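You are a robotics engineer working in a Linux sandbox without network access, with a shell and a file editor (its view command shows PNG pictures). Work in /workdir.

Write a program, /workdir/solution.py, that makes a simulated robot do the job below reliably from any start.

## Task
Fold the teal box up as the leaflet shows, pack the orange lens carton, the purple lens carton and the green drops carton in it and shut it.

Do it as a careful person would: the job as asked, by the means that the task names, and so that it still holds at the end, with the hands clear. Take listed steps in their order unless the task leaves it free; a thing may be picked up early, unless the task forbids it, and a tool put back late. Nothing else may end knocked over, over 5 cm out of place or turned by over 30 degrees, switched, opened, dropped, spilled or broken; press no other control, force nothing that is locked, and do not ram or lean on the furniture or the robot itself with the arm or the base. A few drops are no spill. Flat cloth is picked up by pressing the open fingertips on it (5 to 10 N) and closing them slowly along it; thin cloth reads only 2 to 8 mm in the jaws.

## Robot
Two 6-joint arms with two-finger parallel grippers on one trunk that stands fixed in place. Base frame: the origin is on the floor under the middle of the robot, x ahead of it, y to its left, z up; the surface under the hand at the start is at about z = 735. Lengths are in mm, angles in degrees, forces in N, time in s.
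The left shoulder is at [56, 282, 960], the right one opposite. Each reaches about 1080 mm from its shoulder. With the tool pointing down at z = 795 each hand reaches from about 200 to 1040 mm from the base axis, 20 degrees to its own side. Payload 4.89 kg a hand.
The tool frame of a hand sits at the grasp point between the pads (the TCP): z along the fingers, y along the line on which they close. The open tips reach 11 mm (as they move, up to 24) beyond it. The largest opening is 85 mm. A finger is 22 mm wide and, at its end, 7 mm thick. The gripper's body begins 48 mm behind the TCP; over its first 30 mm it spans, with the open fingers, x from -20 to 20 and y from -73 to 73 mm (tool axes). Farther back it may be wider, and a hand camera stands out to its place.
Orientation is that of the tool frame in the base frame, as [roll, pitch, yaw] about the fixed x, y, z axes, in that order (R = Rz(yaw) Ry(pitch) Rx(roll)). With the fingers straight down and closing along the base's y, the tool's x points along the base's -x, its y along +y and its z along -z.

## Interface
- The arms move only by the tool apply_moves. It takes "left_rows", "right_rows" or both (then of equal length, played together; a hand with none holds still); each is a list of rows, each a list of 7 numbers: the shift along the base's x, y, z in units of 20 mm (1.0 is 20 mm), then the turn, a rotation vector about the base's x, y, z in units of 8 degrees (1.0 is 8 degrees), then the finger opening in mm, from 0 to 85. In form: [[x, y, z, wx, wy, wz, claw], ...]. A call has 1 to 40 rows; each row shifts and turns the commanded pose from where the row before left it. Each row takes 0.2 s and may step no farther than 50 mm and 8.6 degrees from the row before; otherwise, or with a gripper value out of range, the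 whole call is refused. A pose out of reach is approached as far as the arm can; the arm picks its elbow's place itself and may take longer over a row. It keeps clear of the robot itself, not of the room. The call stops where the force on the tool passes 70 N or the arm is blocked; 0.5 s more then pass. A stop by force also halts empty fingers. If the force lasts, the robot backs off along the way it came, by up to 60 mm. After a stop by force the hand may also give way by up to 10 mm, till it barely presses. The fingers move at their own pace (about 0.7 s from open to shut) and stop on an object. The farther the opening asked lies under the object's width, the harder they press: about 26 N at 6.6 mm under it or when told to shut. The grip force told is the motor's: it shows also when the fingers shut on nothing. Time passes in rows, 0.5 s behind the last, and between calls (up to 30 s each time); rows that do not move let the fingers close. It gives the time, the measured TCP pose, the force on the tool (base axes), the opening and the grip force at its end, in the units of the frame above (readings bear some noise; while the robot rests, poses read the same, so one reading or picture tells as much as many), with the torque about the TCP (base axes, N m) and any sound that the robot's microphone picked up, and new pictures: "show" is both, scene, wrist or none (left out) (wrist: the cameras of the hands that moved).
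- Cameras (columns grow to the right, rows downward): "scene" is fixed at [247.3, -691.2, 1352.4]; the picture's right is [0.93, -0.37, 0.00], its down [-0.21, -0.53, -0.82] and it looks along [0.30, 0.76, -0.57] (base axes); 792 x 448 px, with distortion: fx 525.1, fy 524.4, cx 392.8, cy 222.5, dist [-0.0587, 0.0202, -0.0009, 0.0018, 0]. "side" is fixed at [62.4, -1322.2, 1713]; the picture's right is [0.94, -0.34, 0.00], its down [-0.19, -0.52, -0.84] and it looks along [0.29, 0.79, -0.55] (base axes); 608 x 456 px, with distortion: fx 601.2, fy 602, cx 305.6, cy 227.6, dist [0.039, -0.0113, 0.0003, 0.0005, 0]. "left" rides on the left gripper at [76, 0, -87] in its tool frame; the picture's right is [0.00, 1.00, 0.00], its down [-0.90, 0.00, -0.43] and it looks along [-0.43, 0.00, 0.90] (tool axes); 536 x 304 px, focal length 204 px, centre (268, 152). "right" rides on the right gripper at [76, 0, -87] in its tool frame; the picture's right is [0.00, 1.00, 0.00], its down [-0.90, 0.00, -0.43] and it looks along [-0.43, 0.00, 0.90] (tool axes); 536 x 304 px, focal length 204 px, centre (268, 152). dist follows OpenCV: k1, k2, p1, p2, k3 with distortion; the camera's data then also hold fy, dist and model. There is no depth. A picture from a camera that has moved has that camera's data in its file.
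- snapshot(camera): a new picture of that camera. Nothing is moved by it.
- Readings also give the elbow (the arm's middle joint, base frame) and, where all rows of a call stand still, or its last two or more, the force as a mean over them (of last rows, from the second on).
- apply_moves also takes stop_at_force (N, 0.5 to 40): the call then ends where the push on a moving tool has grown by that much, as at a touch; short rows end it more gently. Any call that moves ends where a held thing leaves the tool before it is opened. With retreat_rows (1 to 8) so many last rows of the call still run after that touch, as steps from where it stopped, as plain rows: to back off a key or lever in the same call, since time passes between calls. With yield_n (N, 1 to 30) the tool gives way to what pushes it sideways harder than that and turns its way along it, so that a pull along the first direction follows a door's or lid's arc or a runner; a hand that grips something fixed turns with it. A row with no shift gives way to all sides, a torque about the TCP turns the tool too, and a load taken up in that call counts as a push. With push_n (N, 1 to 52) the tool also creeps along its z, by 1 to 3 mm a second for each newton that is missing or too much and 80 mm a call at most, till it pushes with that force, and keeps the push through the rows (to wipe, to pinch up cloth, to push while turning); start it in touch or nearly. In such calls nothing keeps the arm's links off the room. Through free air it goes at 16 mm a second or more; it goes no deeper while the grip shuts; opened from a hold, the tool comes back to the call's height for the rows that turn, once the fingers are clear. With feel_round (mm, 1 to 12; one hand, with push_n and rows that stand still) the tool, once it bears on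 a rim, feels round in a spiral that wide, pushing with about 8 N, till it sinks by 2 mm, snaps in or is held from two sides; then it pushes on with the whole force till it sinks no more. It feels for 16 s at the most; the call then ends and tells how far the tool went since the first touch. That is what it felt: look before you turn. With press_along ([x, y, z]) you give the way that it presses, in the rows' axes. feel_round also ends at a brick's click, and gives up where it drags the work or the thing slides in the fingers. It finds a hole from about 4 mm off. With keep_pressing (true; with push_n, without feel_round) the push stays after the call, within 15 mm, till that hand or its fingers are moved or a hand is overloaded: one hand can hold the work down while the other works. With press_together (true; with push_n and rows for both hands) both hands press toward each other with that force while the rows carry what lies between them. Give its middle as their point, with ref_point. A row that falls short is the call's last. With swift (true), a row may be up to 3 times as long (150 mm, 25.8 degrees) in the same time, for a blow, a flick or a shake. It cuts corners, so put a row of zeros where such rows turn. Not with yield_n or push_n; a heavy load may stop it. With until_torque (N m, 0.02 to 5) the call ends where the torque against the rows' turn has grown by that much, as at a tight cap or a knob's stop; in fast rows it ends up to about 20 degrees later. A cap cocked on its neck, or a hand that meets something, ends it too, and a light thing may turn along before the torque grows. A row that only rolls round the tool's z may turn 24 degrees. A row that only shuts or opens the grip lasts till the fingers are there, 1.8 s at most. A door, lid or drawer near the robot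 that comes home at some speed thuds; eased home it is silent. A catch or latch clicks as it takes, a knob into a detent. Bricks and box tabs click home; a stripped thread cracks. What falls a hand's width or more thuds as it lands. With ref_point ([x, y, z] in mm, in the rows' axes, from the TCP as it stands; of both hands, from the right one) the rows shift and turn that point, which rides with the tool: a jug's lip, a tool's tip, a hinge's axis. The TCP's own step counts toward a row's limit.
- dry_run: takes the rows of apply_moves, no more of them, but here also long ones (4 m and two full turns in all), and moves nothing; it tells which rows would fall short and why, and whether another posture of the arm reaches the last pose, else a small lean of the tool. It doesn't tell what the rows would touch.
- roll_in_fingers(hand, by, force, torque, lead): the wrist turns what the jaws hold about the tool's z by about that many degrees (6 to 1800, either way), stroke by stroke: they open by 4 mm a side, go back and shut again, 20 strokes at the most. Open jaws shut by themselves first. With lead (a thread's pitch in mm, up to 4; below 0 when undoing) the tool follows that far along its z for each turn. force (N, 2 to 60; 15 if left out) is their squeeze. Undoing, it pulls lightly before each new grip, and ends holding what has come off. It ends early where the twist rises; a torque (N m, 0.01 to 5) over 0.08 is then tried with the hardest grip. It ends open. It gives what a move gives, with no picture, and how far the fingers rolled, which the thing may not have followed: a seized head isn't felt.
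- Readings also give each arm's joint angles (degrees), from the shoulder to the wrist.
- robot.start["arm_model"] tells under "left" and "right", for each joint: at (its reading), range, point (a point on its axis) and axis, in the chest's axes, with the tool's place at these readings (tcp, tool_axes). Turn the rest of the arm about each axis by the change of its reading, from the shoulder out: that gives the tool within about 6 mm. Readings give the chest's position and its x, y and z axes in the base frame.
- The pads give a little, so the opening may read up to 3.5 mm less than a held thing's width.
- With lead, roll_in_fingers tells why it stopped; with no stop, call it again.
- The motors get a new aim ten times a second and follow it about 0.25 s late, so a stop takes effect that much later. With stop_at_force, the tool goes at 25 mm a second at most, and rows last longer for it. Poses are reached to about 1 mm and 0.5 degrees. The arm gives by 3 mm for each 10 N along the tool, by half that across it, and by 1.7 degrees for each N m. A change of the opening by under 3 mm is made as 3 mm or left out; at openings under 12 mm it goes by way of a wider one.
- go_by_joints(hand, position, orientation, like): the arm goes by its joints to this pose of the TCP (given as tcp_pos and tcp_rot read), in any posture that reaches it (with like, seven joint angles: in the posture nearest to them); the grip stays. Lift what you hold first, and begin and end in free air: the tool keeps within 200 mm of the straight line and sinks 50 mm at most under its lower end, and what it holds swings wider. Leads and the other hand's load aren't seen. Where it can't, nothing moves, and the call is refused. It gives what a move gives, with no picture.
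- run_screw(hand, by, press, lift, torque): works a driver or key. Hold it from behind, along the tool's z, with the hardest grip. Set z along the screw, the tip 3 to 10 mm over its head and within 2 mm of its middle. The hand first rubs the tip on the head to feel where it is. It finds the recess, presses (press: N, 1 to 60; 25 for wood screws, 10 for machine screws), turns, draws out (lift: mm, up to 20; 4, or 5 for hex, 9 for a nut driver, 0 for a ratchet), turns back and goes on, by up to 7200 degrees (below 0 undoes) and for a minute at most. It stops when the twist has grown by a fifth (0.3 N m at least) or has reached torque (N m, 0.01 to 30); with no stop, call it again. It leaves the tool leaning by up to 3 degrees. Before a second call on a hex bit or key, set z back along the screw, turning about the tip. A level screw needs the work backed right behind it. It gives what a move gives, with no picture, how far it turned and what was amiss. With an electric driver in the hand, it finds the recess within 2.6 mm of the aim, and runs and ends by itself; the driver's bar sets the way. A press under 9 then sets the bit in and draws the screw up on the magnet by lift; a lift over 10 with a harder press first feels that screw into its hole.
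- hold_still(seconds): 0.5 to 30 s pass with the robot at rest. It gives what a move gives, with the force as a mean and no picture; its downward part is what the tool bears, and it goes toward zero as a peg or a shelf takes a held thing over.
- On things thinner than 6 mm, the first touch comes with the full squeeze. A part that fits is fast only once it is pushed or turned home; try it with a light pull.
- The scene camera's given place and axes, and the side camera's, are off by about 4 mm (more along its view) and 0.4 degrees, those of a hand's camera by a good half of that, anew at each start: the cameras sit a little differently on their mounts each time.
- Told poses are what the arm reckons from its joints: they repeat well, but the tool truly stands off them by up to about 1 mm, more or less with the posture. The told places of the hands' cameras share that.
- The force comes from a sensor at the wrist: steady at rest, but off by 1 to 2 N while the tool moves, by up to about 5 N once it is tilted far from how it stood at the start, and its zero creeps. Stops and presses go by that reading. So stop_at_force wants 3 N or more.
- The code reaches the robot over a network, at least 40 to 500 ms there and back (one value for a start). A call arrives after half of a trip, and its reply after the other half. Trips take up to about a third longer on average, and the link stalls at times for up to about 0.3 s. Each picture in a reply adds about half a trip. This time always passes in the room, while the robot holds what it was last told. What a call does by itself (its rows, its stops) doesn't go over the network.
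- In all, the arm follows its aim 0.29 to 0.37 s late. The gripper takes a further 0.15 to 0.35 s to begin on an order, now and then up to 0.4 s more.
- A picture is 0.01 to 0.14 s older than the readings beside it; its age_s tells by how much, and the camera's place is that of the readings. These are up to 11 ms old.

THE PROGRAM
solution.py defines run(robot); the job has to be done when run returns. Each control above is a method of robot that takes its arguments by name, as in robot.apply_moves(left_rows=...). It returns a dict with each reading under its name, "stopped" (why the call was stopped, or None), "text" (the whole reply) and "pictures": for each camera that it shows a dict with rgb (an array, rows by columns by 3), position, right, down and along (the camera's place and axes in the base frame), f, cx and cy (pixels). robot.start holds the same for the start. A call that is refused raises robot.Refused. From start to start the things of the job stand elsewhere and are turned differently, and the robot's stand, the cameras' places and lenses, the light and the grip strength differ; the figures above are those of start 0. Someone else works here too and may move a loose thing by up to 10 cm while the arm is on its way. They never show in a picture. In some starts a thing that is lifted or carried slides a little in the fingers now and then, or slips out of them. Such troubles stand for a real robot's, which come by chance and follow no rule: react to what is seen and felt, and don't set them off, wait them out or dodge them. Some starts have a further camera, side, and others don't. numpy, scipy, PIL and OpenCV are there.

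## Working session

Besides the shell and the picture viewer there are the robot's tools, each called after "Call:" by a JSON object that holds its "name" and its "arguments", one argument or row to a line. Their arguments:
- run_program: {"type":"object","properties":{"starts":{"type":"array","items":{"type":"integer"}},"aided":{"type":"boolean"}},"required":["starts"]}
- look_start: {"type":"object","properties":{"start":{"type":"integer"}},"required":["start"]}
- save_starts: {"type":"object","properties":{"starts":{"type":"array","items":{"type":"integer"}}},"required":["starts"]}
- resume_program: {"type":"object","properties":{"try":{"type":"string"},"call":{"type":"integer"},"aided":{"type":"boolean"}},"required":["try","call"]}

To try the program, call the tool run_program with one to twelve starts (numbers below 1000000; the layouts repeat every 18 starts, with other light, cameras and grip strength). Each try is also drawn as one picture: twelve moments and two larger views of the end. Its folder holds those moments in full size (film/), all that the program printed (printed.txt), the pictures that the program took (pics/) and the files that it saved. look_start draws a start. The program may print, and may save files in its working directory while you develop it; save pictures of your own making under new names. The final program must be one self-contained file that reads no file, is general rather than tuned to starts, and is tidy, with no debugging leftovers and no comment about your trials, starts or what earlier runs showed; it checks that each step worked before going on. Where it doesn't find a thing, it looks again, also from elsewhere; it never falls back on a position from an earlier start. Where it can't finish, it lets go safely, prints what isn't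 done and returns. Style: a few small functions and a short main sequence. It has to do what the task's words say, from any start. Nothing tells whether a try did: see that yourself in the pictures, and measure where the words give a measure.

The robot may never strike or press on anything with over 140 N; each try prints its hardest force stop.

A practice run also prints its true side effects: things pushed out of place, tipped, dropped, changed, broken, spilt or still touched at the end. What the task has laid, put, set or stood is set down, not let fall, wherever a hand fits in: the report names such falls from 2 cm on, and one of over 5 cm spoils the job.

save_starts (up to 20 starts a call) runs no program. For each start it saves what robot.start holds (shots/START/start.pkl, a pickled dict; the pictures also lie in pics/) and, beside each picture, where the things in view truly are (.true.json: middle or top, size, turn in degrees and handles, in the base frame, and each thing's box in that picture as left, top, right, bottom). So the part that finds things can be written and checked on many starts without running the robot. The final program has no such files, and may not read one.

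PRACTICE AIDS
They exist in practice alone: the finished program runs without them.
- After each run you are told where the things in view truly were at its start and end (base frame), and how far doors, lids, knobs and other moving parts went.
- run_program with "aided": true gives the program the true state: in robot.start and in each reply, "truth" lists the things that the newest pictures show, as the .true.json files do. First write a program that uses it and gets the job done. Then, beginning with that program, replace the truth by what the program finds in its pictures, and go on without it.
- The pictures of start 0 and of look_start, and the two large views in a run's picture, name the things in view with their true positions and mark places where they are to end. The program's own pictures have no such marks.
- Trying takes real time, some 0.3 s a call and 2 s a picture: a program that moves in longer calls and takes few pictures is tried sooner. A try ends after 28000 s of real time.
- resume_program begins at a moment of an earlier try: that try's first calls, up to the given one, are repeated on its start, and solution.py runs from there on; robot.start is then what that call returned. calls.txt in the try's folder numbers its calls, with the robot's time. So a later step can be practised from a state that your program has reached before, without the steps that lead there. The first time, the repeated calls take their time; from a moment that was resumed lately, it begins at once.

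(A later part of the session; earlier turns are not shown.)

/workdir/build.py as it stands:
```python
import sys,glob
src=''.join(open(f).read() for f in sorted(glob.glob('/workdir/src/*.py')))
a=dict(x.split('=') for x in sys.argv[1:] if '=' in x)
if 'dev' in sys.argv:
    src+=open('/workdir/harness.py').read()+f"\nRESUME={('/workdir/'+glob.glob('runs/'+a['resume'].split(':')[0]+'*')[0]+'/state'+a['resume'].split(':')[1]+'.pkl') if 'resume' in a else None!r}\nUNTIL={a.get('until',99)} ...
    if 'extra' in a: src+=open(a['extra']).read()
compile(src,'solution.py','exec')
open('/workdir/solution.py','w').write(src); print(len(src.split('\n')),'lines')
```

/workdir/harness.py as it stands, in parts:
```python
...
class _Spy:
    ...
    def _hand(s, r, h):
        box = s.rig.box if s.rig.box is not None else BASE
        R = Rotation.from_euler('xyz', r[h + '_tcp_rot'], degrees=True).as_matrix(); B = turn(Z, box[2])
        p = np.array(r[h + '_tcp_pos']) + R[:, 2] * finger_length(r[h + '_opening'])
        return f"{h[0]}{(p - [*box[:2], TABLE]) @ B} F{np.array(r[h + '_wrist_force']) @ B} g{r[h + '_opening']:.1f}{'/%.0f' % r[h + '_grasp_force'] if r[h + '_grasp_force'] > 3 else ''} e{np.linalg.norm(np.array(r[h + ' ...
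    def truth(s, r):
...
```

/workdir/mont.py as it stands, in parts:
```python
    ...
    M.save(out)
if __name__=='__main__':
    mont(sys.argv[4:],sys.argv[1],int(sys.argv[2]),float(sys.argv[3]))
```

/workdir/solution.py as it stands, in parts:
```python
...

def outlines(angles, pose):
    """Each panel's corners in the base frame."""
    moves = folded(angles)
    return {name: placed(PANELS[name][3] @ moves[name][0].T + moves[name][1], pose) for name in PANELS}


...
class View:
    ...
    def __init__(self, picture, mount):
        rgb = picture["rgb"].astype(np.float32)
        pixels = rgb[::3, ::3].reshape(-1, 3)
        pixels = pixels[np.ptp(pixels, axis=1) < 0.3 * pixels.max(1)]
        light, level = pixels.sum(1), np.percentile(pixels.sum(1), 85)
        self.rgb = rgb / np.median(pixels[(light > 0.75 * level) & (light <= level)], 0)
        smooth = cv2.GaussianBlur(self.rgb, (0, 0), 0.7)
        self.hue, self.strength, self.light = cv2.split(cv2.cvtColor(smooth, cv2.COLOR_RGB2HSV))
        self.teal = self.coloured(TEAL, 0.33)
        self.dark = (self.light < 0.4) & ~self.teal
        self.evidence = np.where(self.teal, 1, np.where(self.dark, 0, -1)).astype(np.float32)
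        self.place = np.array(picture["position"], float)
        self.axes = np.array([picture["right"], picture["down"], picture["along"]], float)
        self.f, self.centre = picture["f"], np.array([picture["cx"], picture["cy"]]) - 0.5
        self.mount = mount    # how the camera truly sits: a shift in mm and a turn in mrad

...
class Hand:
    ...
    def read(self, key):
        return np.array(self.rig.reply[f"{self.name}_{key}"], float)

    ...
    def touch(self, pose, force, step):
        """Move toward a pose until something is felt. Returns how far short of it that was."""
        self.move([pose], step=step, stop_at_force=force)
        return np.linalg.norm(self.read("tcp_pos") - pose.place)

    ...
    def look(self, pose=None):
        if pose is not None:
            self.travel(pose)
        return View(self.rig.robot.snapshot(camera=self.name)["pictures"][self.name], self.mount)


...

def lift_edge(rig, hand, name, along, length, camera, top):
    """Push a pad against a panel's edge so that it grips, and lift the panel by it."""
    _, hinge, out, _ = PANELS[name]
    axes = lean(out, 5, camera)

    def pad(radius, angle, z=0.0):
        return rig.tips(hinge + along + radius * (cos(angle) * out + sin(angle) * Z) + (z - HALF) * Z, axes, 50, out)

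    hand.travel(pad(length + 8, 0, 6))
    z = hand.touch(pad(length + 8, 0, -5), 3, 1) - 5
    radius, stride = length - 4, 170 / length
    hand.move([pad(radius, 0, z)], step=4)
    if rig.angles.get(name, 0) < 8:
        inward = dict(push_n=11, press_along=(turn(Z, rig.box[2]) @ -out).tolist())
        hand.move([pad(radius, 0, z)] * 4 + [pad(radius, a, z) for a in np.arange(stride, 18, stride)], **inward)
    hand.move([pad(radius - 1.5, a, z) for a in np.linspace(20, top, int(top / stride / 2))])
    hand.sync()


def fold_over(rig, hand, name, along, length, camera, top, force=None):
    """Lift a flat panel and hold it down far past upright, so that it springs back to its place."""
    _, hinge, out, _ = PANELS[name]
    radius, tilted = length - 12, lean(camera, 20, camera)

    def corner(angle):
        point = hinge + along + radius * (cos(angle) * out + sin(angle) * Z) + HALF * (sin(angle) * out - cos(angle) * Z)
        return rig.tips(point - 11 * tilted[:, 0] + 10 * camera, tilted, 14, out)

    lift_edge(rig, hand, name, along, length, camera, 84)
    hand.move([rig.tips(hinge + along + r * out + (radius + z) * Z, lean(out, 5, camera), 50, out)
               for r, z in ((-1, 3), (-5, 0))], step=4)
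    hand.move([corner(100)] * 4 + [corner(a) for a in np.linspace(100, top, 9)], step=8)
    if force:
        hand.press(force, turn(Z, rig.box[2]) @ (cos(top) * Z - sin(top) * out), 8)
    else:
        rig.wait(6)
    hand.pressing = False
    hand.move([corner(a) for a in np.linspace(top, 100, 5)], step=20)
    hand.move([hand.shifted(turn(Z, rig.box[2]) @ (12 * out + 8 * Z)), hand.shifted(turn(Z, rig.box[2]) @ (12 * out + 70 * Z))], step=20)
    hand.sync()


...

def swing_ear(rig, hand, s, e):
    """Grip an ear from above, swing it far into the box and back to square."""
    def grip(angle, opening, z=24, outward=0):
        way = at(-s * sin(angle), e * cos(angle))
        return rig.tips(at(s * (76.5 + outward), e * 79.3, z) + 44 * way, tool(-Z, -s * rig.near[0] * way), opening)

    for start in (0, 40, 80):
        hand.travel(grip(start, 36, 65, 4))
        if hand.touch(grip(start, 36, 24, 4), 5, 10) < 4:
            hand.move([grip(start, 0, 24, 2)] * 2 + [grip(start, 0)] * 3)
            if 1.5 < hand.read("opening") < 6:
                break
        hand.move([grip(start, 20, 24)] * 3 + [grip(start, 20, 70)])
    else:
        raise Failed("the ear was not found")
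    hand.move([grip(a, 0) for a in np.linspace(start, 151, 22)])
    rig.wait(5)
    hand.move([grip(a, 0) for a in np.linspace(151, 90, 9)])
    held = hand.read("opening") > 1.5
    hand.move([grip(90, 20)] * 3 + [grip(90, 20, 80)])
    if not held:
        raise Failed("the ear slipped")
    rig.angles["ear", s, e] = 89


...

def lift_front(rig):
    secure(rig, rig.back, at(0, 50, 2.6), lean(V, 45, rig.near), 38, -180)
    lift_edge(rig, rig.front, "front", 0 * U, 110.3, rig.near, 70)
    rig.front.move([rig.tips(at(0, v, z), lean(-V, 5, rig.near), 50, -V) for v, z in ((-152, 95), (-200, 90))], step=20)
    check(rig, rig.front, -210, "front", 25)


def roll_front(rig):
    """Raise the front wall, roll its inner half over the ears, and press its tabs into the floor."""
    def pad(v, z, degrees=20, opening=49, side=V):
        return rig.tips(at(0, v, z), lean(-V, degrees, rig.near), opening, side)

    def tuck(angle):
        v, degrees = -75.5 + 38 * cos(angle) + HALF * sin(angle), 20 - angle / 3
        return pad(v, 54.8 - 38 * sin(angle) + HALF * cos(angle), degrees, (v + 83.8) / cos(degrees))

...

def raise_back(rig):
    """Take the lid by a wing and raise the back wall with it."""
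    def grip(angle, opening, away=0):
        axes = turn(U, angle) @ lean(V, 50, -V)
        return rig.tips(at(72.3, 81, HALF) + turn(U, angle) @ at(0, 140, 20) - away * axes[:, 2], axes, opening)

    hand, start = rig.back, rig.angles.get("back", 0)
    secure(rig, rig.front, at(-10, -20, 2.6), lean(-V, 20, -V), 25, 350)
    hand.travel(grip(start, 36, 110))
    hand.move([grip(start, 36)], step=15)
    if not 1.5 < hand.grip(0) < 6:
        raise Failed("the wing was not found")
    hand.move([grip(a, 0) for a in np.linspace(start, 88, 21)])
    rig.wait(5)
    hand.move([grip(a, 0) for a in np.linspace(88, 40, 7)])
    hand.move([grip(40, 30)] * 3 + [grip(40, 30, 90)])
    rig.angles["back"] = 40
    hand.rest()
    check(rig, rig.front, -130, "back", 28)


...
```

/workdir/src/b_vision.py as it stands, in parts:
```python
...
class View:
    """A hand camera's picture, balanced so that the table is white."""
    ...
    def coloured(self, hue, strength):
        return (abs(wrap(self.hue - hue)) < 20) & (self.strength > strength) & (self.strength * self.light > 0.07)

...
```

Call:
{"name": "run_program", "arguments": {
  "starts": [2,4,17],
  "aided": true
}}

```text
start 2: the program crashed; ended at 0 s after 0 calls; force stops 0; side effects: none; picture: runs/034_start2/film.png
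truly, at the start (base frame, mm): teal box middle [452.0, 145.0, 736.0], turned 1.0 degrees; orange lens carton middle [559.0, -322.0, 744.0], turned 42.0 degrees; teal box inside top [452.0, 146.0, 738.0], turned 1.0 degrees; purple lens carton middle [389.0, -286.0, 744.0], turned -69.0 degrees; green drops carton middle [567.0, -116.0, 744.0], turned -111.0 degrees; teal box right side middle [556.0, 146.0, 736.0], turned to -0.0 degrees (shut 90.0, open 0.0); teal box right back ear middle [554.0, 253.0, 736.0], turned to 0.0 degrees (shut 90.0, open 0.0); teal box back wall middle [451.0, 253.0, 736.0], turned to -0.0 degrees (shut 90.0, open 0.0); teal box right front ear middle [557.0, 38.0, 736.0], turned to -0.0 degrees (shut 90.0, open 0.0); teal box right lid wing middle [543.0, 360.0, 736.0], turned to 0.0 degrees (shut 90.0, open 0.0); box leaflet middle [813.0, 43.0, 868.0], turned -85.0 degrees; teal box front wall middle [454.0, 36.0, 736.0], turned to -0.0 degrees (shut 90.0, open 0.0); teal box lid middle [450.0, 356.0, 736.0], turned to 0.0 degrees (shut 90.0, open 0.0); teal box wall top middle [454.0, 6.0, 736.0], turned to -0.0 degrees (shut 90.0, open 0.0); teal box left side middle [349.0, 144.0, 736.0], turned to -0.0 degrees (shut 90.0, open 0.0); teal box left back ear middle [348.0, 251.0, 736.0], turned to 0.0 degrees (shut 90.0, open 0.0)
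truly, at the end (base frame, mm): teal box middle [452.0, 145.0, 736.0], turned 1.0 degrees; orange lens carton middle [559.0, -322.0, 744.0], turned 42.0 degrees; teal box inside top [452.0, 146.0, 738.0], turned 1.0 degrees; purple lens carton middle [389.0, -286.0, 744.0], turned -69.0 degrees; green drops carton middle [567.0, -116.0, 744.0], turned -111.0 degrees; teal box right side middle [556.0, 146.0, 736.0], turned to -0.0 degrees (shut 90.0, open 0.0); teal box right back ear middle [554.0, 253.0, 736.0], turned to 0.0 degrees (shut 90.0, open 0.0); teal box back wall middle [451.0, 253.0, 736.0], turned to -0.0 degrees (shut 90.0, open 0.0); teal box right front ear middle [557.0, 38.0, 736.0], turned to -0.0 degrees (shut 90.0, open 0.0); teal box right lid wing middle [543.0, 360.0, 736.0], turned to 0.0 degrees (shut 90.0, open 0.0); box leaflet middle [813.0, 43.0, 868.0], turned -85.0 degrees; teal box front wall middle [454.0, 36.0, 736.0], turned to -0.0 degrees (shut 90.0, open 0.0); teal box lid middle [450.0, 356.0, 736.0], turned to 0.0 degrees (shut 90.0, open 0.0); teal box wall top middle [454.0, 6.0, 736.0], turned to -0.0 degrees (shut 90.0, open 0.0); teal box left side middle [349.0, 144.0, 736.0], turned to -0.0 degrees (shut 90.0, open 0.0); teal box left back ear middle [348.0, 251.0, 736.0], turned to 0.0 degrees (shut 90.0, open 0.0)
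truly, parts that move: teal box right side turns from 90 (shut) to 0 (open) degrees: -0 at the start, -0 to -0 on the way, -0 at the end; teal box right back ear turns from 90 (shut) to 0 (open) degrees: 0 at the start, 0 to 0 on the way, 0 at the end; teal box back wall turns from 90 (shut) to 0 (open) degrees: -0 at the start, -0 to -0 on the way, -0 at the end; teal box right front ear turns from 90 (shut) to 0 (open) degrees: -0 at the start, -0 to -0 on the way, -0 at the end; teal box right lid wing turns from 90 (shut) to 0 (open) degrees: 0 at the start, 0 to 0 on the way, 0 at the end; teal box front wall turns from 90 (shut) to 0 (open) degrees: -0 at the start, -0 to -0 on the way, -0 at the end; teal box lid turns from 90 (shut) to 0 (open) degrees: 0 at the start, 0 to 0 on the way, 0 at the end; teal box wall top turns from 90 (shut) to 0 (open) degrees: -0 at the start, -0 to -0 on the way, -0 at the end
Traceback (most recent call last):
  File "solution.py", line 1071, in run
    _save(rig, number); log('=====', number, step[0], 'state', spy.n)
                        ~~~^^^^^^^^^^^^^^^^^^^^^^^^^^^^^^^^^^^^^^^^^^
  File "solution.py", line 1002, in log
    def log(*a): print(*a, file=_LOG, flush=True)
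                 ~~~~~^^^^^^^^^^^^^^^^^^^^^^^^^^^
TypeError: run.<locals>.<lambda>() got an unexpected keyword argument 'file'

During handling of the above exception, another exception occurred:

Traceback (most recent call last):
  File "solution.py", line 1076, in run
    log(traceback.format_exc()); print('EXCEPTION', traceback.format_exc()[-150:])
    ~~~^^^^^^^^^^^^^^^^^^^^^^^^
  File "solution.py", line 1002, in log
    def log(*a): print(*a, file=_LOG, flush=True)
                 ~~~~~^^^^^^^^^^^^^^^^^^^^^^^^^^^
TypeError: run.<locals>.<lambda>() got an unexpected keyword argument 'file'

start 4: the program crashed; ended at 0 s after 0 calls; force stops 0; side effects: none; picture: runs/034_start4/film.png
truly, at the start (base frame, mm): teal box middle [470.0, 240.0, 736.0], turned 13.0 degrees; orange lens carton middle [420.0, -185.0, 744.0], turned -81.0 degrees; teal box inside top [470.0, 242.0, 738.0], turned 13.0 degrees; purple lens carton middle [516.0, -77.0, 744.0], turned 136.0 degrees; green drops carton middle [313.0, -8.0, 744.0], turned -5.0 degrees; teal box right back ear middle [546.0, 368.0, 736.0], turned to 0.0 degrees (shut 90.0, open 0.0); teal box right lid wing middle [510.0, 470.0, 736.0], turned to 0.0 degrees (shut 90.0, open 0.0); teal box back wall middle [445.0, 345.0, 736.0], turned to -0.0 degrees (shut 90.0, open 0.0); teal box lid middle [421.0, 445.0, 736.0], turned to 0.0 degrees (shut 90.0, open 0.0); teal box inner wall middle [510.0, 77.0, 736.0], turned to -0.0 degrees (shut 90.0, open 0.0); teal box right side middle [571.0, 264.0, 736.0], turned to -0.0 degrees (shut 90.0, open 0.0); box leaflet middle [758.0, 276.0, 868.0], turned -80.0 degrees; teal box wall top middle [503.0, 106.0, 736.0], turned to -0.0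 degrees (shut 90.0, open 0.0); teal box left back ear middle [345.0, 320.0, 736.0], turned to 0.0 degrees (shut 90.0, open 0.0); teal box left lid wing middle [331.0, 427.0, 736.0], turned to 0.0 degrees (shut 90.0, open 0.0); teal box lid flap middle [398.0, 541.0, 736.0], turned to 0.0 degrees (shut 90.0, open 0.0)
truly, at the end (base frame, mm): teal box middle [470.0, 240.0, 736.0], turned 13.0 degrees; orange lens carton middle [420.0, -185.0, 744.0], turned -81.0 degrees; teal box inside top [470.0, 242.0, 738.0], turned 13.0 degrees; purple lens carton middle [516.0, -77.0, 744.0], turned 136.0 degrees; green drops carton middle [313.0, -8.0, 744.0], turned -5.0 degrees; teal box right back ear middle [546.0, 368.0, 736.0], turned to 0.0 degrees (shut 90.0, open 0.0); teal box right lid wing middle [510.0, 470.0, 736.0], turned to 0.0 degrees (shut 90.0, open 0.0); teal box back wall middle [445.0, 345.0, 736.0], turned to -0.0 degrees (shut 90.0, open 0.0); teal box lid middle [421.0, 445.0, 736.0], turned to 0.0 degrees (shut 90.0, open 0.0); teal box inner wall middle [510.0, 77.0, 736.0], turned to -0.0 degrees (shut 90.0, open 0.0); teal box right side middle [571.0, 264.0, 736.0], turned to -0.0 degrees (shut 90.0, open 0.0); box leaflet middle [758.0, 276.0, 868.0], turned -80.0 degrees; teal box wall top middle [503.0, 106.0, 736.0], turned to -0.0 degrees (shut 90.0, open 0.0); teal box left back ear middle [345.0, 320.0, 736.0], turned to 0.0 degrees (shut 90.0, open 0.0); teal box left lid wing middle [331.0, 427.0, 736.0], turned to 0.0 degrees (shut 90.0, open 0.0); teal box lid flap middle [398.0, 541.0, 736.0], turned to 0.0 degrees (shut 90.0, open 0.0)
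truly, parts that move: teal box right back ear turns from 90 (shut) to 0 (open) degrees: 0 at the start, 0 to 0 on the way, 0 at the end; teal box right lid wing turns from 90 (shut) to 0 (open) degrees: 0 at the start, 0 to 0 on the way, 0 at the end; teal box back wall turns from 90 (shut) to 0 (open) degrees: -0 at the start, -0 to -0 on the way, -0 at the end; teal box lid turns from 90 (shut) to 0 (open) degrees: 0 at the start, 0 to 0 on the way, 0 at the end; teal box inner wall turns from 90 (shut) to 0 (open) degrees: -0 at the start, -0 to -0 on the way, -0 at the end; teal box right side turns from 90 (shut) to 0 (open) degrees: -0 at the start, -0 to -0 on the way, -0 at the end; teal box wall top turns from 90 (shut) to 0 (open) degrees: -0 at the start, -0 to -0 on the way, -0 at the end; teal box left back ear turns from 90 (shut) to 0 (open) degrees: 0 at the start, 0 to 0 on the way, 0 at the end
Traceback (most recent call last):
  File "solution.py", line 1071, in run
    _save(rig, number); log('=====', number, step[0], 'state', spy.n)
                        ~~~^^^^^^^^^^^^^^^^^^^^^^^^^^^^^^^^^^^^^^^^^^
  File "solution.py", line 1002, in log
    def log(*a): print(*a, file=_LOG, flush=True)
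                 ~~~~~^^^^^^^^^^^^^^^^^^^^^^^^^^^
TypeError: run.<locals>.<lambda>() got an unexpected keyword argument 'file'

During handling of the above exception, another exception occurred:

Traceback (most recent call last):
  File "solution.py", line 1076, in run
    log(traceback.format_exc()); print('EXCEPTION', traceback.format_exc()[-150:])
    ~~~^^^^^^^^^^^^^^^^^^^^^^^^
  File "solution.py", line 1002, in log
    def log(*a): print(*a, file=_LOG, flush=True)
                 ~~~~~^^^^^^^^^^^^^^^^^^^^^^^^^^^
TypeError: run.<locals>.<lambda>() got an unexpected keyword argument 'file'

start 17: the program crashed; ended at 0 s after 0 calls; force stops 0; side effects: none; picture: runs/034_start17/film.png
truly, at the start (base frame, mm): teal box middle [743.0, 220.0, 736.0], turned -174.0 degrees; orange lens carton middle [625.0, -198.0, 744.0], turned 32.0 degrees; teal box inside top [743.0, 218.0, 738.0], turned -174.0 degrees; purple lens carton middle [807.0, -258.0, 744.0], turned -165.0 degrees; green drops carton middle [599.0, -75.0, 744.0], turned -170.0 degrees; teal box right side middle [641.0, 209.0, 736.0], turned to -0.0 degrees (shut 90.0, open 0.0); teal box right back ear middle [652.0, 102.0, 736.0], turned to 0.0 degrees (shut 90.0, open 0.0); teal box right front ear middle [629.0, 316.0, 736.0], turned to -0.0 degrees (shut 90.0, open 0.0); teal box lid flap middle [776.0, -88.0, 736.0], turned to 0.0 degrees (shut 90.0, open 0.0); teal box back wall middle [755.0, 112.0, 736.0], turned to -0.0 degrees (shut 90.0, open 0.0); teal box right lid wing middle [674.0, -3.0, 736.0], turned to 0.0 degrees (shut 90.0, open 0.0); teal box front wall middle [732.0, 328.0, 736.0], turned to -0.0 degrees (shut 90.0, open 0.0); teal box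 wall top middle [729.0, 358.0, 736.0], turned to -0.0 degrees (shut 90.0, open 0.0); teal box inner wall middle [726.0, 387.0, 736.0], turned to -0.0 degrees (shut 90.0, open 0.0); teal box lid middle [765.0, 10.0, 736.0], turned to 0.0 degrees (shut 90.0, open 0.0); teal box left side middle [846.0, 231.0, 736.0], turned to -0.0 degrees (shut 90.0, open 0.0)
truly, at the end (base frame, mm): teal box middle [743.0, 220.0, 736.0], turned -174.0 degrees; orange lens carton middle [625.0, -198.0, 744.0], turned 32.0 degrees; teal box inside top [743.0, 218.0, 738.0], turned -174.0 degrees; purple lens carton middle [807.0, -258.0, 744.0], turned -165.0 degrees; green drops carton middle [599.0, -75.0, 744.0], turned -170.0 degrees; teal box right side middle [641.0, 209.0, 736.0], turned to -0.0 degrees (shut 90.0, open 0.0); teal box right back ear middle [652.0, 102.0, 736.0], turned to 0.0 degrees (shut 90.0, open 0.0); teal box right front ear middle [629.0, 316.0, 736.0], turned to -0.0 degrees (shut 90.0, open 0.0); teal box lid flap middle [776.0, -88.0, 736.0], turned to 0.0 degrees (shut 90.0, open 0.0); teal box back wall middle [755.0, 112.0, 736.0], turned to -0.0 degrees (shut 90.0, open 0.0); teal box right lid wing middle [674.0, -3.0, 736.0], turned to 0.0 degrees (shut 90.0, open 0.0); teal box front wall middle [732.0, 328.0, 736.0], turned to -0.0 degrees (shut 90.0, open 0.0); teal box wall top middle [729.0, 358.0, 736.0], turned to -0.0 degrees (shut 90.0, open 0.0); teal box inner wall middle [726.0, 387.0, 736.0], turned to -0.0 degrees (shut 90.0, open 0.0); teal box lid middle [765.0, 10.0, 736.0], turned to 0.0 degrees (shut 90.0, open 0.0); teal box left side middle [846.0, 231.0, 736.0], turned to -0.0 degrees (shut 90.0, open 0.0)
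truly, parts that move: teal box right side turns from 90 (shut) to 0 (open) degrees: -0 at the start, -0 to -0 on the way, -0 at the end; teal box right back ear turns from 90 (shut) to 0 (open) degrees: 0 at the start, 0 to 0 on the way, 0 at the end; teal box right front ear turns from 90 (shut) to 0 (open) degrees: -0 at the start, -0 to -0 on the way, -0 at the end; teal box lid flap turns from 90 (shut) to 0 (open) degrees: 0 at the start, 0 to 0 on the way, 0 at the end; teal box back wall turns from 90 (shut) to 0 (open) degrees: -0 at the start, -0 to -0 on the way, -0 at the end; teal box right lid wing turns from 90 (shut) to 0 (open) degrees: 0 at the start, 0 to 0 on the way, 0 at the end; teal box front wall turns from 90 (shut) to 0 (open) degrees: -0 at the start, -0 to -0 on the way, -0 at the end; teal box wall top turns from 90 (shut) to 0 (open) degrees: -0 at the start, -0 to -0 on the way, -0 at the end
Traceback (most recent call last):
  File "solution.py", line 1071, in run
    _save(rig, number); log('=====', number, step[0], 'state', spy.n)
                        ~~~^^^^^^^^^^^^^^^^^^^^^^^^^^^^^^^^^^^^^^^^^^
  File "solution.py", line 1002, in log
    def log(*a): print(*a, file=_LOG, flush=True)
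                 ~~~~~^^^^^^^^^^^^^^^^^^^^^^^^^^^
TypeError: run.<locals>.<lambda>() got an unexpected keyword argument 'file'

During handling of the above exception, another exception occurred:

Traceback (most recent call last):
  File "solution.py", line 1076, in run
    log(traceback.format_exc()); print('EXCEPTION', traceback.format_exc()[-150:])
    ~~~^^^^^^^^^^^^^^^^^^^^^^^^
  File "solution.py", line 1002, in log
    def log(*a): print(*a, file=_LOG, flush=True)
                 ~~~~~^^^^^^^^^^^^^^^^^^^^^^^^^^^
TypeError: run.<locals>.<lambda>() got an unexpected keyword argument 'file'
```

```bash
cd /workdir; sed -i "s/^def log(\*a): print(\*a, file=_LOG, flush=True)/def log(*a): _LOG.write(' '.join(map(str, a)) + '\\\\n'); _LOG.flush()/; /^def print_/d" harness.py
cat > mock.py <<'E'
"""Kinematic stand-in that only serves to catch Python errors."""
import sys,os,runpy,numpy as np,cv2
from scipy.spatial.transform import Rotation as Rot
os.makedirs('/tmp/mock',exist_ok=True); os.chdir('/tmp/mock')
G={'__name__':'sol'}; exec(compile(open('/workdir/solution.py').read(),'solution.py','exec'),G)
if 'RESUME' in G: G['RESUME']=None; G['UNTIL']=99
class Fake:
    class Refused(Exception): pass
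    def __init__(s,box):
        R=G['tool'](-G['Z'],G['U']*-1.0)
        s.P={'left':[np.array([561,271,980.]),R,85.],'right':[np.array([707,-315,1002.]),R,85.]};s.t=0;s.f={'left':0,'right':0}
        s.box=np.array(box,float);s.ang={};s.c={c:np.array(p,float) for c,p in zip(G['CARTONS'],[(567,-116,-111),(559,-322,42),(389,-286,-69)])}
        s.b={c:0 for c in s.c};s.start=s.reply();s.maxrow=0
    def reply(s,why=None):
        r={'t':s.t,'stopped':why,'text':'','pictures':{}}
        for h,(p,R,g) in s.P.items(): r.update({h+'_tcp_pos':list(p),h+'_tcp_rot':list(Rot.from_matrix(R).as_euler('xyz',degrees=True)),h+'_opening':g,h+'_wrist_force':[0,0,0],h+'_moment':[0,0,0],h+'_grasp_force':s.f[h]})
        return r
    def frames(s):
        f=sys._getframe();d={}
        while f: d.setdefault(f.f_code.co_name,f.f_locals);f=f.f_back
        return d
    def apply_moves(s,**k):
        F=s.frames();why=None;n=0
        for h in s.P:
            rows=k.get(h+'_rows',[]);assert len(rows)<=40;n=max(n,len(rows))
            for r in rows:
                r=np.array(r);assert np.linalg.norm(r[:3])*20<=50 and np.linalg.norm(r[3:6])*8<=8.6 and 0<=r[6]<=85,r
                s.P[h]=[s.P[h][0]+r[:3]*20,Rot.from_rotvec(r[3:6]*8,degrees=True).as_matrix()@s.P[h][1],r[6]]
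            if rows:
                if 'stop_at_force' in k and ('pin' in F or 'lift_edge' in F): s.P[h][0]=s.P[h][0]+[0,0,6];why='in row 1 as much as was asked'
                if ('swing_ear' in F or 'raise_back' in F) and s.P[h][2]==0: s.P[h][2]=2.7
                held=('pick' in F or 'carry' in F) and s.P[h][2]<(F.get('pick') or F['carry'])['carton'].size[1]
                s.f[h]=20*held
                if held: s.P[h][2]+=3
                if 'carry' in F and held: c=F['carry']['carton'];s.c[c]=F['carry']['goal'].copy();s.b[c]=max(F['carry']['bottom'],s.P[h][0][2]-735-29)
        if 'drag' in F: s.box=F['drag']['rig'].workplace+[2,1,.5]
        if 'fold_over' in F: s.ang[F['fold_over']['name']]=57 if F['fold_over']['name']=='flap' else 88
        if 'swing_ear' in F: s.ang['ear',F['swing_ear']['s'],F['swing_ear']['e']]=89
        if 'lift_front' in F and 'lift_edge' in F: s.ang['front']=38
        if 'roll_front' in F: s.ang.update(front=90,top=90,inner=90)
        if 'raise_back' in F and 'start' in F['raise_back'] and 'secure' not in F: s.ang['back']=40
        if 'pack' in F and 'behind' in F['pack']: c=F['pack']['carton'];s.c[c][:2]=G['placed'](np.array([c.slot,c.entry[1],0.]),s.box)[:2]
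        if 'shut' in F and 'gaps' in F['shut']: s.ang.update(back=88,lid=93,flap=86)
        s.t+=.2*n+.8;return s.reply(why)
    def hold_still(s,seconds): s.t+=seconds;return s.reply()
    def snapshot(s,camera):
        p,R,_=s.P[camera];pic=dict(position=p+R@[76,0,-87],right=R@[0,1,0],down=R@[-.903,0,-.43],along=R@[-.43,0,.903],f=204.,cx=268.,cy=152.)
        A=np.array([pic['right'],pic['down'],pic['along']]);im=np.full((304*3,536*3,3),170,np.uint8)
        def fill(P,col):
            l=(P-pic['position'])@A.T;px=(204*l[:,:2]/np.maximum(l[:,2:],10)+[268,152])*3-.5
            cv2.fillConvexPoly(im,cv2.convexHull(np.rint(px).astype(np.int32)),col) if len(P)==8 and col!=(30,110,104) else cv2.fillPoly(im,[np.rint(px).astype(np.int32)],col)
        for c in G['outlines'](s.ang,s.box).values(): fill(c,(30,110,104))
        if s.ang.get('lid',0)<50:
            for (c,q),col in zip(s.c.items(),[(40,130,55),(220,110,40),(110,60,170)]): fill(G['placed'](G['block'](c)+[0,0,s.b[c]],q),col)
        pic['rgb']=cv2.resize(im,(536,304),interpolation=cv2.INTER_AREA);r=s.reply();r['pictures']={camera:pic};s.t+=.5;return r
f=Fake((452,145,20));G['run'](f);print('t',f.t)
E
python3 build.py dev until=3; time python3 mock.py; tail -5 /tmp/mock/log.txt | cut -c1-200; grep -c . /tmp/mock/log.txt; grep "=====" -A1 /tmp/mock/log.txt | cut -c1-50 | grep -v '^--'
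```

```text
1079 lines
EXCEPTION t(position=p+R@[76,0,-87],right=R@[0,1,0],down=R@[-.903,0,-.43],along=R@[-.43,0,.903],f=204.,cx=268.,cy=152.)
          ~~~^^^^^^^^
KeyError: 'scene'

t 809.699999999999

### EXCEPTION t(position=p+R@[76,0,-87],right=R@[0,1,0],down=R@[-.903,0,-.43],along=R@[-.43,0,.903],f=204.,cx=268.,cy=152.)
          ~~~^^^^^^^^
KeyError: 'scene'

421
===== 0 make room for the box state 0
1 t1 survey:556 l[561.  271.  354.5] F[0. 0. 0.] g
===== 1 fold up one side state 82
83 t170 travel<secure:716 r[   0.  -104.   152.5] 
===== 2 fold up the other side state 100
101 t216 travel<secure:716 r[  -0.  -104.   152.5]
===== 3 fold in the front ears state 119
120 t262 travel<secure:716 r[   0.  -104.   152.5]
===== 4 lift the front wall state 140
141 t320 travel<secure:716 r[  -0.  -104.   152.5]
===== 5 roll the front wall over state 155
156 t360 travel<roll_front:836 r[   0.  -238.    1
===== 6 fold in the back ears state 169
170 t395 lift_off<secure:716 l[ 0.  49.8 32.6] F[0
===== 7 fold one wing of the lid state 190
191 t458 travel<secure:716 l[  0.  274.  152.5] F[
===== 8 fold the other wing of the lid state 209
210 t502 travel<secure:716 l[  0.  274.  152.5] F[
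===== 9 fold the lid's flap state 228
229 t544 travel<secure:716 l[  0.  294.  152.5] F[
===== 10 raise the back wall state 247
248 t590 travel<secure:716 l[ -0.  274.  152.5] F[
===== 11 pack the green drops carton state 265
266 t640 travel<rest:482 l[-36.5 550.8 260. ] F[0.
===== 12 pack the orange lens carton state 283
284 t677 travel<rest:482 l[-36.5 550.6 260. ] F[0.
===== 13 pack the purple lens carton state 303
304 t716 travel<rest:482 l[-36.5 550.7 260. ] F[0.
===== 14 shut the lid state 321
322 t748 travel<locate:586 r[ -0.  -54.  152.5] F[
===== end 341
342 t801 grip<withdraw:543 l[ -0.4 182.5 152.5] F[
real	1m1.366s
user	1m0.148s
sys	0m1.630s
```

```bash
cd /workdir; sed -i "s/    def snapshot(s,camera):/    def snapshot(s,camera):\n        if camera=='scene': return s.reply()/" mock.py
```

```text
(no output)
```

Call:
{"name": "run_program", "arguments": {
  "starts": [2,4,17],
  "aided": true
}}

```text
start 2: the program ran to its end; ended at 216 s after 111 calls; force stops 0; side effects: none; picture: runs/035_start2/film.png
truly, at the start (base frame, mm): teal box middle [452.0, 145.0, 736.0], turned 1.0 degrees; orange lens carton middle [559.0, -322.0, 744.0], turned 42.0 degrees; teal box inside top [452.0, 146.0, 738.0], turned 1.0 degrees; purple lens carton middle [389.0, -286.0, 744.0], turned -69.0 degrees; green drops carton middle [567.0, -116.0, 744.0], turned -111.0 degrees; teal box right side middle [556.0, 146.0, 736.0], turned to -0.0 degrees (shut 90.0, open 0.0); teal box right back ear middle [554.0, 253.0, 736.0], turned to 0.0 degrees (shut 90.0, open 0.0); teal box back wall middle [451.0, 253.0, 736.0], turned to -0.0 degrees (shut 90.0, open 0.0); teal box right front ear middle [557.0, 38.0, 736.0], turned to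 -0.0 degrees (shut 90.0, open 0.0); teal box right lid wing middle [543.0, 360.0, 736.0], turned to 0.0 degrees (shut 90.0, open 0.0); box leaflet middle [813.0, 43.0, 868.0], turned -85.0 degrees; teal box front wall middle [454.0, 36.0, 736.0], turned to -0.0 degrees (shut 90.0, open 0.0); teal box lid middle [450.0, 356.0, 736.0], turned to 0.0 degrees (shut 90.0, open 0.0); teal box wall top middle [454.0, 6.0, 736.0], turned to -0.0 degrees (shut 90.0, open 0.0); teal box left side middle [349.0, 144.0, 736.0], turned to -0.0 degrees (shut 90.0, open 0.0); teal box left back ear middle [348.0, 251.0, 736.0], turned to 0.0 degrees (shut 90.0, open 0.0)
truly, at the end (base frame, mm): teal box middle [452.0, 145.0, 736.0], turned 1.0 degrees; orange lens carton middle [559.0, -322.0, 744.0], turned 42.0 degrees; teal box inside top [452.0, 146.0, 738.0], turned 1.0 degrees; purple lens carton middle [389.0, -286.0, 744.0], turned -69.0 degrees; green drops carton middle [498.0, -134.0, 744.0], turned -110.0 degrees; teal box lid flap middle [449.0, 454.0, 736.0], turned to 0.0 degrees (shut 90.0, open 0.0); teal box lid middle [450.0, 356.0, 736.0], turned to 0.0 degrees (shut 90.0, open 0.0); teal box left lid wing middle [358.0, 358.0, 736.0], turned to 0.0 degrees (shut 90.0, open 0.0); teal box right lid wing middle [543.0, 360.0, 736.0], turned to 0.0 degrees (shut 90.0, open 0.0); teal box back wall middle [451.0, 253.0, 736.0], turned to -0.0 degrees (shut 90.0, open 0.0); teal box left back ear middle [348.0, 251.0, 736.0], turned to 0.0 degrees (shut 90.0, open 0.0); teal box right back ear middle [554.0, 253.0, 736.0], turned to 0.0 degrees (shut 90.0, open 0.0)
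truly, parts that move: teal box right side turns from 90 (shut) to 0 (open) degrees: -0 at the start, -0 to -0 on the way, -0 at the end; teal box right back ear turns from 90 (shut) to 0 (open) degrees: 0 at the start, 0 to 0 on the way, 0 at the end; teal box back wall turns from 90 (shut) to 0 (open) degrees: -0 at the start, -0 to -0 on the way, -0 at the end; teal box right front ear turns from 90 (shut) to 0 (open) degrees: -0 at the start, -0 to -0 on the way, -0 at the end; teal box right lid wing turns from 90 (shut) to 0 (open) degrees: 0 at the start, 0 to 0 on the way, 0 at the end; teal box front wall turns from 90 (shut) to 0 (open) degrees: -0 at the start, -0 to -0 on the way, -0 at the end; teal box lid turns from 90 (shut) to 0 (open) degrees: 0 at the start, 0 to 0 on the way, 0 at the end; teal box wall top turns from 90 (shut) to 0 (open) degrees: -0 at the start, -0 to -0 on the way, -0 at the end
Could not make room for the box: the green drops carton slipped
Could not make room for the box: the green drops carton was not where it had been seen
Could not make room for the box: the green drops carton was not where it had been seen
Could not make room for the box: the green drops carton was not where it had been seen
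Could not make room for the box: the green drops carton was not where it had been seen
Not done: make room for the box

start 4: the program ran to its end; ended at 235 s after 115 calls; force stops 0; side effects: none; picture: runs/035_start4/film.png
truly, at the start (base frame, mm): teal box middle [470.0, 240.0, 736.0], turned 13.0 degrees; orange lens carton middle [420.0, -185.0, 744.0], turned -81.0 degrees; teal box inside top [470.0, 242.0, 738.0], turned 13.0 degrees; purple lens carton middle [516.0, -77.0, 744.0], turned 136.0 degrees; green drops carton middle [313.0, -8.0, 744.0], turned -5.0 degrees; teal box right back ear middle [546.0, 368.0, 736.0], turned to 0.0 degrees (shut 90.0, open 0.0); teal box right lid wing middle [510.0, 470.0, 736.0], turned to 0.0 degrees (shut 90.0, open 0.0); teal box back wall middle [445.0, 345.0, 736.0], turned to -0.0 degrees (shut 90.0, open 0.0); teal box lid middle [421.0, 445.0, 736.0], turned to 0.0 degrees (shut 90.0, open 0.0); teal box inner wall middle [510.0, 77.0, 736.0], turned to -0.0 degrees (shut 90.0, open 0.0); teal box right side middle [571.0, 264.0, 736.0], turned to -0.0 degrees (shut 90.0, open 0.0); box leaflet middle [758.0, 276.0, 868.0], turned -80.0 degrees; teal box wall top middle [503.0, 106.0, 736.0], turned to -0.0 degrees (shut 90.0, open 0.0); teal box left back ear middle [345.0, 320.0, 736.0], turned to 0.0 degrees (shut 90.0, open 0.0); teal box left lid wing middle [331.0, 427.0, 736.0], turned to 0.0 degrees (shut 90.0, open 0.0); teal box lid flap middle [398.0, 541.0, 736.0], turned to 0.0 degrees (shut 90.0, open 0.0)
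truly, at the end (base frame, mm): teal box middle [470.0, 240.0, 736.0], turned 13.0 degrees; orange lens carton middle [420.0, -185.0, 744.0], turned -81.0 degrees; teal box inside top [470.0, 242.0, 738.0], turned 13.0 degrees; purple lens carton middle [516.0, -77.0, 744.0], turned 136.0 degrees; green drops carton middle [313.0, -8.0, 744.0], turned -5.0 degrees; teal box lid flap middle [398.0, 541.0, 736.0], turned to 0.0 degrees (shut 90.0, open 0.0); teal box lid middle [421.0, 445.0, 736.0], turned to 0.0 degrees (shut 90.0, open 0.0); teal box right lid wing middle [510.0, 470.0, 736.0], turned to 0.0 degrees (shut 90.0, open 0.0); teal box left lid wing middle [331.0, 427.0, 736.0], turned to 0.0 degrees (shut 90.0, open 0.0); teal box back wall middle [445.0, 345.0, 736.0], turned to -0.0 degrees (shut 90.0, open 0.0); teal box right back ear middle [546.0, 368.0, 736.0], turned to 0.0 degrees (shut 90.0, open 0.0); teal box left back ear middle [345.0, 320.0, 736.0], turned to 0.0 degrees (shut 90.0, open 0.0); teal box right side middle [571.0, 264.0, 736.0], turned to -0.0 degrees (shut 90.0, open 0.0); teal box left side middle [370.0, 216.0, 736.0], turned to -0.0 degrees (shut 90.0, open 0.0); box leaflet middle [758.0, 276.0, 868.0], turned -80.0 degrees
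truly, parts that move: teal box right back ear turns from 90 (shut) to 0 (open) degrees: 0 at the start, 0 to 0 on the way, 0 at the end; teal box right lid wing turns from 90 (shut) to 0 (open) degrees: 0 at the start, 0 to 0 on the way, 0 at the end; teal box back wall turns from 90 (shut) to 0 (open) degrees: -0 at the start, -0 to -0 on the way, -0 at the end; teal box lid turns from 90 (shut) to 0 (open) degrees: 0 at the start, 0 to 0 on the way, 0 at the end; teal box inner wall turns from 90 (shut) to 0 (open) degrees: -0 at the start, -0 to -0 on the way, -0 at the end; teal box right side turns from 90 (shut) to 0 (open) degrees: -0 at the start, -0 to -0 on the way, -0 at the end; teal box wall top turns from 90 (shut) to 0 (open) degrees: -0 at the start, -0 to -0 on the way, -0 at the end; teal box left back ear turns from 90 (shut) to 0 (open) degrees: 0 at the start, 0 to 0 on the way, 0 at the end
Could not make room for the box: the green drops carton was not where it had been seen
Could not make room for the box: the green drops carton was not where it had been seen
Could not make room for the box: the green drops carton was not where it had been seen
Could not make room for the box: the green drops carton was not where it had been seen
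Could not make room for the box: the green drops carton was not where it had been seen
Not done: make room for the box

start 17: the program ran to its end; ended at 254 s after 115 calls; force stops 0; side effects: none; picture: runs/035_start17/film.png
truly, at the start (base frame, mm): teal box middle [743.0, 220.0, 736.0], turned -174.0 degrees; orange lens carton middle [625.0, -198.0, 744.0], turned 32.0 degrees; teal box inside top [743.0, 218.0, 738.0], turned -174.0 degrees; purple lens carton middle [807.0, -258.0, 744.0], turned -165.0 degrees; green drops carton middle [599.0, -75.0, 744.0], turned -170.0 degrees; teal box right side middle [641.0, 209.0, 736.0], turned to -0.0 degrees (shut 90.0, open 0.0); teal box right back ear middle [652.0, 102.0, 736.0], turned to 0.0 degrees (shut 90.0, open 0.0); teal box right front ear middle [629.0, 316.0, 736.0], turned to -0.0 degrees (shut 90.0, open 0.0); teal box lid flap middle [776.0, -88.0, 736.0], turned to 0.0 degrees (shut 90.0, open 0.0); teal box back wall middle [755.0, 112.0, 736.0], turned to -0.0 degrees (shut 90.0, open 0.0); teal box right lid wing middle [674.0, -3.0, 736.0], turned to 0.0 degrees (shut 90.0, open 0.0); teal box front wall middle [732.0, 328.0, 736.0], turned to -0.0 degrees (shut 90.0, open 0.0); teal box wall top middle [729.0, 358.0, 736.0], turned to -0.0 degrees (shut 90.0, open 0.0); teal box inner wall middle [726.0, 387.0, 736.0], turned to -0.0 degrees (shut 90.0, open 0.0); teal box lid middle [765.0, 10.0, 736.0], turned to 0.0 degrees (shut 90.0, open 0.0); teal box left side middle [846.0, 231.0, 736.0], turned to -0.0 degrees (shut 90.0, open 0.0)
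truly, at the end (base frame, mm): teal box middle [743.0, 220.0, 736.0], turned -174.0 degrees; orange lens carton middle [625.0, -198.0, 744.0], turned 32.0 degrees; teal box inside top [743.0, 218.0, 738.0], turned -174.0 degrees; purple lens carton middle [807.0, -258.0, 744.0], turned -165.0 degrees; green drops carton middle [599.0, -75.0, 744.0], turned -170.0 degrees; teal box right front ear middle [629.0, 316.0, 736.0], turned to -0.0 degrees (shut 90.0, open 0.0); teal box inner wall middle [726.0, 387.0, 736.0], turned to -0.0 degrees (shut 90.0, open 0.0); teal box wall top middle [729.0, 358.0, 736.0], turned to -0.0 degrees (shut 90.0, open 0.0); teal box front wall middle [732.0, 328.0, 736.0], turned to -0.0 degrees (shut 90.0, open 0.0)
truly, parts that move: teal box right side turns from 90 (shut) to 0 (open) degrees: -0 at the start, -0 to -0 on the way, -0 at the end; teal box right back ear turns from 90 (shut) to 0 (open) degrees: 0 at the start, 0 to 0 on the way, 0 at the end; teal box right front ear turns from 90 (shut) to 0 (open) degrees: -0 at the start, -0 to -0 on the way, -0 at the end; teal box lid flap turns from 90 (shut) to 0 (open) degrees: 0 at the start, 0 to 0 on the way, 0 at the end; teal box back wall turns from 90 (shut) to 0 (open) degrees: -0 at the start, -0 to -0 on the way, -0 at the end; teal box right lid wing turns from 90 (shut) to 0 (open) degrees: 0 at the start, 0 to 0 on the way, 0 at the end; teal box front wall turns from 90 (shut) to 0 (open) degrees: -0 at the start, -0 to -0 on the way, -0 at the end; teal box wall top turns from 90 (shut) to 0 (open) degrees: -0 at the start, -0 to -0 on the way, -0 at the end
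Could not make room for the box: the green drops carton was not where it had been seen
Could not make room for the box: the green drops carton was not where it had been seen
Could not make room for the box: the green drops carton was not where it had been seen
Could not make room for the box: the green drops carton was not where it had been seen
Could not make room for the box: the green drops carton was not where it had been seen
Not done: make room for the box
```

```bash
cd /workdir; head -42 runs/035_start2/log.txt | cut -c1-190; grep -h -B1 "  carton" runs/035_start4/log.txt runs/035_start17/log.txt | cut -c1-150 | head -8; ls runs/035_start2/pics | grep png | head -12 | tr '\n' ' '; ls runs/035_start4/pics | grep png | head -12| tr '\n' ' '
```

```text
===== 0 make room for the box state 0
1 t1 survey:556 l[587.4 189.4 354.4] F[ 0.8  0.8 -0.9] g85.2 e0.4 | r[ 617.8 -405.   354.2] F[ 0.1 -0.2  0.4] g85.2 e0.5 
2 t4 survey:558 l[437.8 252.3 340.5] F[ 1.5  0.2 -0.5] g85.2 e0.5 | r[ 438.4 -252.1  340.8] F[-0.6 -0.4  0.8] g85.2 e0.5 
3 SNAP left [452.0, 145.0, 736.0] 1.0  o[559, -322, 744]42 p[389, -286, 744]-69 g[567, -116, 744]-111
4 SNAP right [452.0, 145.0, 736.0] 1.0  o[559, -322, 744]42 p[389, -286, 744]-69 g[567, -116, 744]-111
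5 t6 survey:558 l[675.6 251.9 352.4] F[0.  1.  0.2] g85.2 e0.5 | r[ 676.4 -251.7  352.6] F[-0.4  0.1  0.2] g85.2 e0.5 
6 SNAP left [452.0, 145.0, 736.0] 1.0  o[559, -322, 744]42 p[389, -286, 744]-69 g[567, -116, 744]-111
7 SNAP right [452.0, 145.0, 736.0] 1.0  o[559, -322, 744]42 p[389, -286, 744]-69 g[567, -116, 744]-111
      fit_box [ 445.6  277.9 -176. ] q0.32  4.3s
      fit_box [ 445.6  277.9 -176. ] q0.32  4.5s
      fit_box [450.7 142.5   0.6] q0.99  3.2s
      choose_workplace [460. -30.   0.] 0.4s
      choose_parking [ 735. -270.   90.] 0.0s
8 t28 travel<rest:482 l[ -7.1 382.2 259.3] F[-0.3  0.2 -0.1] g85.2 e1.0 
9 t31 travel<pick:640 r[ 113.4 -261.9  110.8] F[0.1 0.2 0.3] g85.2 e0.8 
10 SNAP right [452.0, 145.0, 736.0] 1.0  o[559, -322, 744]42 p[389, -286, 744]-69 g[567, -116, 744]-111
      carton g [ 573.  -117.    71.2] 6.0
11 t33 pick:648 r[ 119.  -260.7   34.4] F[ 0.4 -0.3  0.6] g54.4 e1.0 
12 t35 touch<pick:649 r[ 119.6 -260.9    5.8] F[-0.7  0.1  0.1] g54.4 e0.3 
13 t36 grip<pick:650 r[ 119.7 -260.9    2.6] F[-0.2  0.3 -0.1] g32.5 e0.3 
14 t39 travel<carry:662 r[ 280.1 -415.6   34.4] F[-0.3 -0.3 -0.1] g32.0 e0.7 
15 SNAP right [452.0, 145.0, 736.0] 1.0  o[559, -322, 744]42 p[389, -286, 744]-69 g[498, -134, 744]-110
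      carton g None inf
### Could not make room for the box: the green drops carton slipped
16 t41 travel<rest:482 l[ -6.5 383.  260.3] F[-0.2  1.  -0.5] g85.2 e0.5 
17 t43 grip<withdraw:543 r[ 280.  -415.6   35. ] F[-0.3 -0.4  0. ] g38.1 e0.0 
18 t44 withdraw:544 r[ 279.5 -415.2   95.7] F[-0.6 -0.5 -1.1] g38.4 e0.8 
19 t50 travel<rest:482 r[ -17.7 -665.9  260.9] F[-0.3 -0.5 -0.4] g85.2 e1.6 
20 t51 survey:556 l[ -6.3 383.3 353.9] F[-0.2  0.9 -1. ] g85.2 e0.8 | r[ -17.6 -666.3  355.2] F[-0.3 -0.1 -0.6] g85.2 e0.7 
21 t53 survey:558 l[-11.9 109.2 340.3] F[ 1.9  1.6 -0.5] g85.2 e0.8 | r[ -16.8 -395.   340.5] F[-0.3 -0.5  1.1] g85.2 e0.7 
22 SNAP left [452.0, 145.0, 736.0] 1.0  o[559, -322, 744]42 p[389, -286, 744]-69 g[498, -134, 744]-110
23 SNAP right [452.0, 145.0, 736.0] 1.0  o[559, -322, 744]42 p[389, -286, 744]-69 g[498, -134, 744]-110
24 t56 survey:558 l[226.1 106.6 351.9] F[ 0.1  0.5 -0.4] g85.2 e0.9 | r[ 221.2 -397.6  352.3] F[-0.7 -0.4  0.3] g85.2 e0.8 
25 SNAP left [452.0, 145.0, 736.0] 1.0  o[559, -322, 744]42 p[389, -286, 744]-69 g[498, -134, 744]-110
26 SNAP right [452.0, 145.0, 736.0] 1.0  o[559, -322, 744]42 p[389, -286, 744]-69 g[498, -134, 744]-110
      fit_box [450.5 142.6   0.5] q0.96  3.2s
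      choose_workplace [460. -30.   0.] 0.5s
      choose_parking [ 455. -390.   90.] 0.0s
27 t64 travel<rest:482 l[ -7.5 382.2 259.5] F[ 0.2  0.2 -0.6] g85.2 e0.8 
28 t67 travel<pick:640 r[  45.6 -279.5  110.5] F[ 0.3 -0.5  0.8] g85.2 e0.9 
29 SNAP right [452.0, 145.0, 736.0] 1.0  o[559, -322, 744]42 p[389, -286, 744]-69 g[498, -134, 744]-110
      carton g [531.1 -76.5  63.2] 27.7
10 SNAP right [470.0, 240.0, 736.0] 13.0  o[420, -185, 744]-81 p[516, -77, 744]136 g[313, -8, 744]-5
      carton g [363.1  -0.9 175.6] 21.3
--
33 SNAP right [470.0, 240.0, 736.0] 13.0  o[420, -185, 744]-81 p[516, -77, 744]136 g[313, -8, 744]-5
      carton g [363.7   2.  181.9] 21.9
--
56 SNAP right [470.0, 240.0, 736.0] 13.0  o[420, -185, 744]-81 p[516, -77, 744]136 g[313, -8, 744]-5
      carton g [366.6  -0.  181. ] 22.8
000_left.png 000_right.png 000_scene.png 000_side.png 003_left.png 004_right.png 007_left.png 008_right.png 012_right.png 019_right.png 028_left.png 029_right.png 000_left.png 000_right.png 000_scene.png 000_side.png 003_left.png 004_right.png 007_left.png 008_right.png 012_right.png 021_left.png 022_right.png 025_left.png 
```

```bash
cd /workdir; cat > /tmp/lib.py <<'E'
import pickle,time,glob,json,sys
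from PIL import Image
exec(''.join(open(f).read() for f in sorted(glob.glob('/workdir/src/*.py'))))
np.set_printoptions(suppress=True,precision=1,linewidth=200)
def load(f):
    c=json.load(open(f[:-4]+'.json')); c['rgb']=np.array(Image.open(f).convert('RGB')); return c
def grid(ims,cols,k=1,out='v/a.png'):
    ims=list(ims)+[ims[0]*0]*(-len(ims)%cols)
    im=np.vstack([np.hstack(ims[i:i+cols]) for i in range(0,len(ims),cols)])
    cv2.imwrite(out,cv2.resize(im,None,fx=k,fy=k,interpolation=cv2.INTER_AREA if k<1 else cv2.INTER_LINEAR)[...,::-1])
E
cat > /tmp/t4.py <<'E'
exec(open('/tmp/lib.py').read())
ims=[]
for s in (2,4,17):
    p=load(f'runs/035_start{s}/pics/012_right.png') if s!=17 else load(sorted(glob.glob('runs/035_start17/pics/01*_*.png'))[0]); v=View(p,np.zeros(6))
    m=p['rgb'].copy(); m[v.coloured(130,.25)]=(255,0,0); ims+=[p['rgb'],m]
grid(ims,2)
E
python3 /tmp/t4.py
```

```text
(no output)
```

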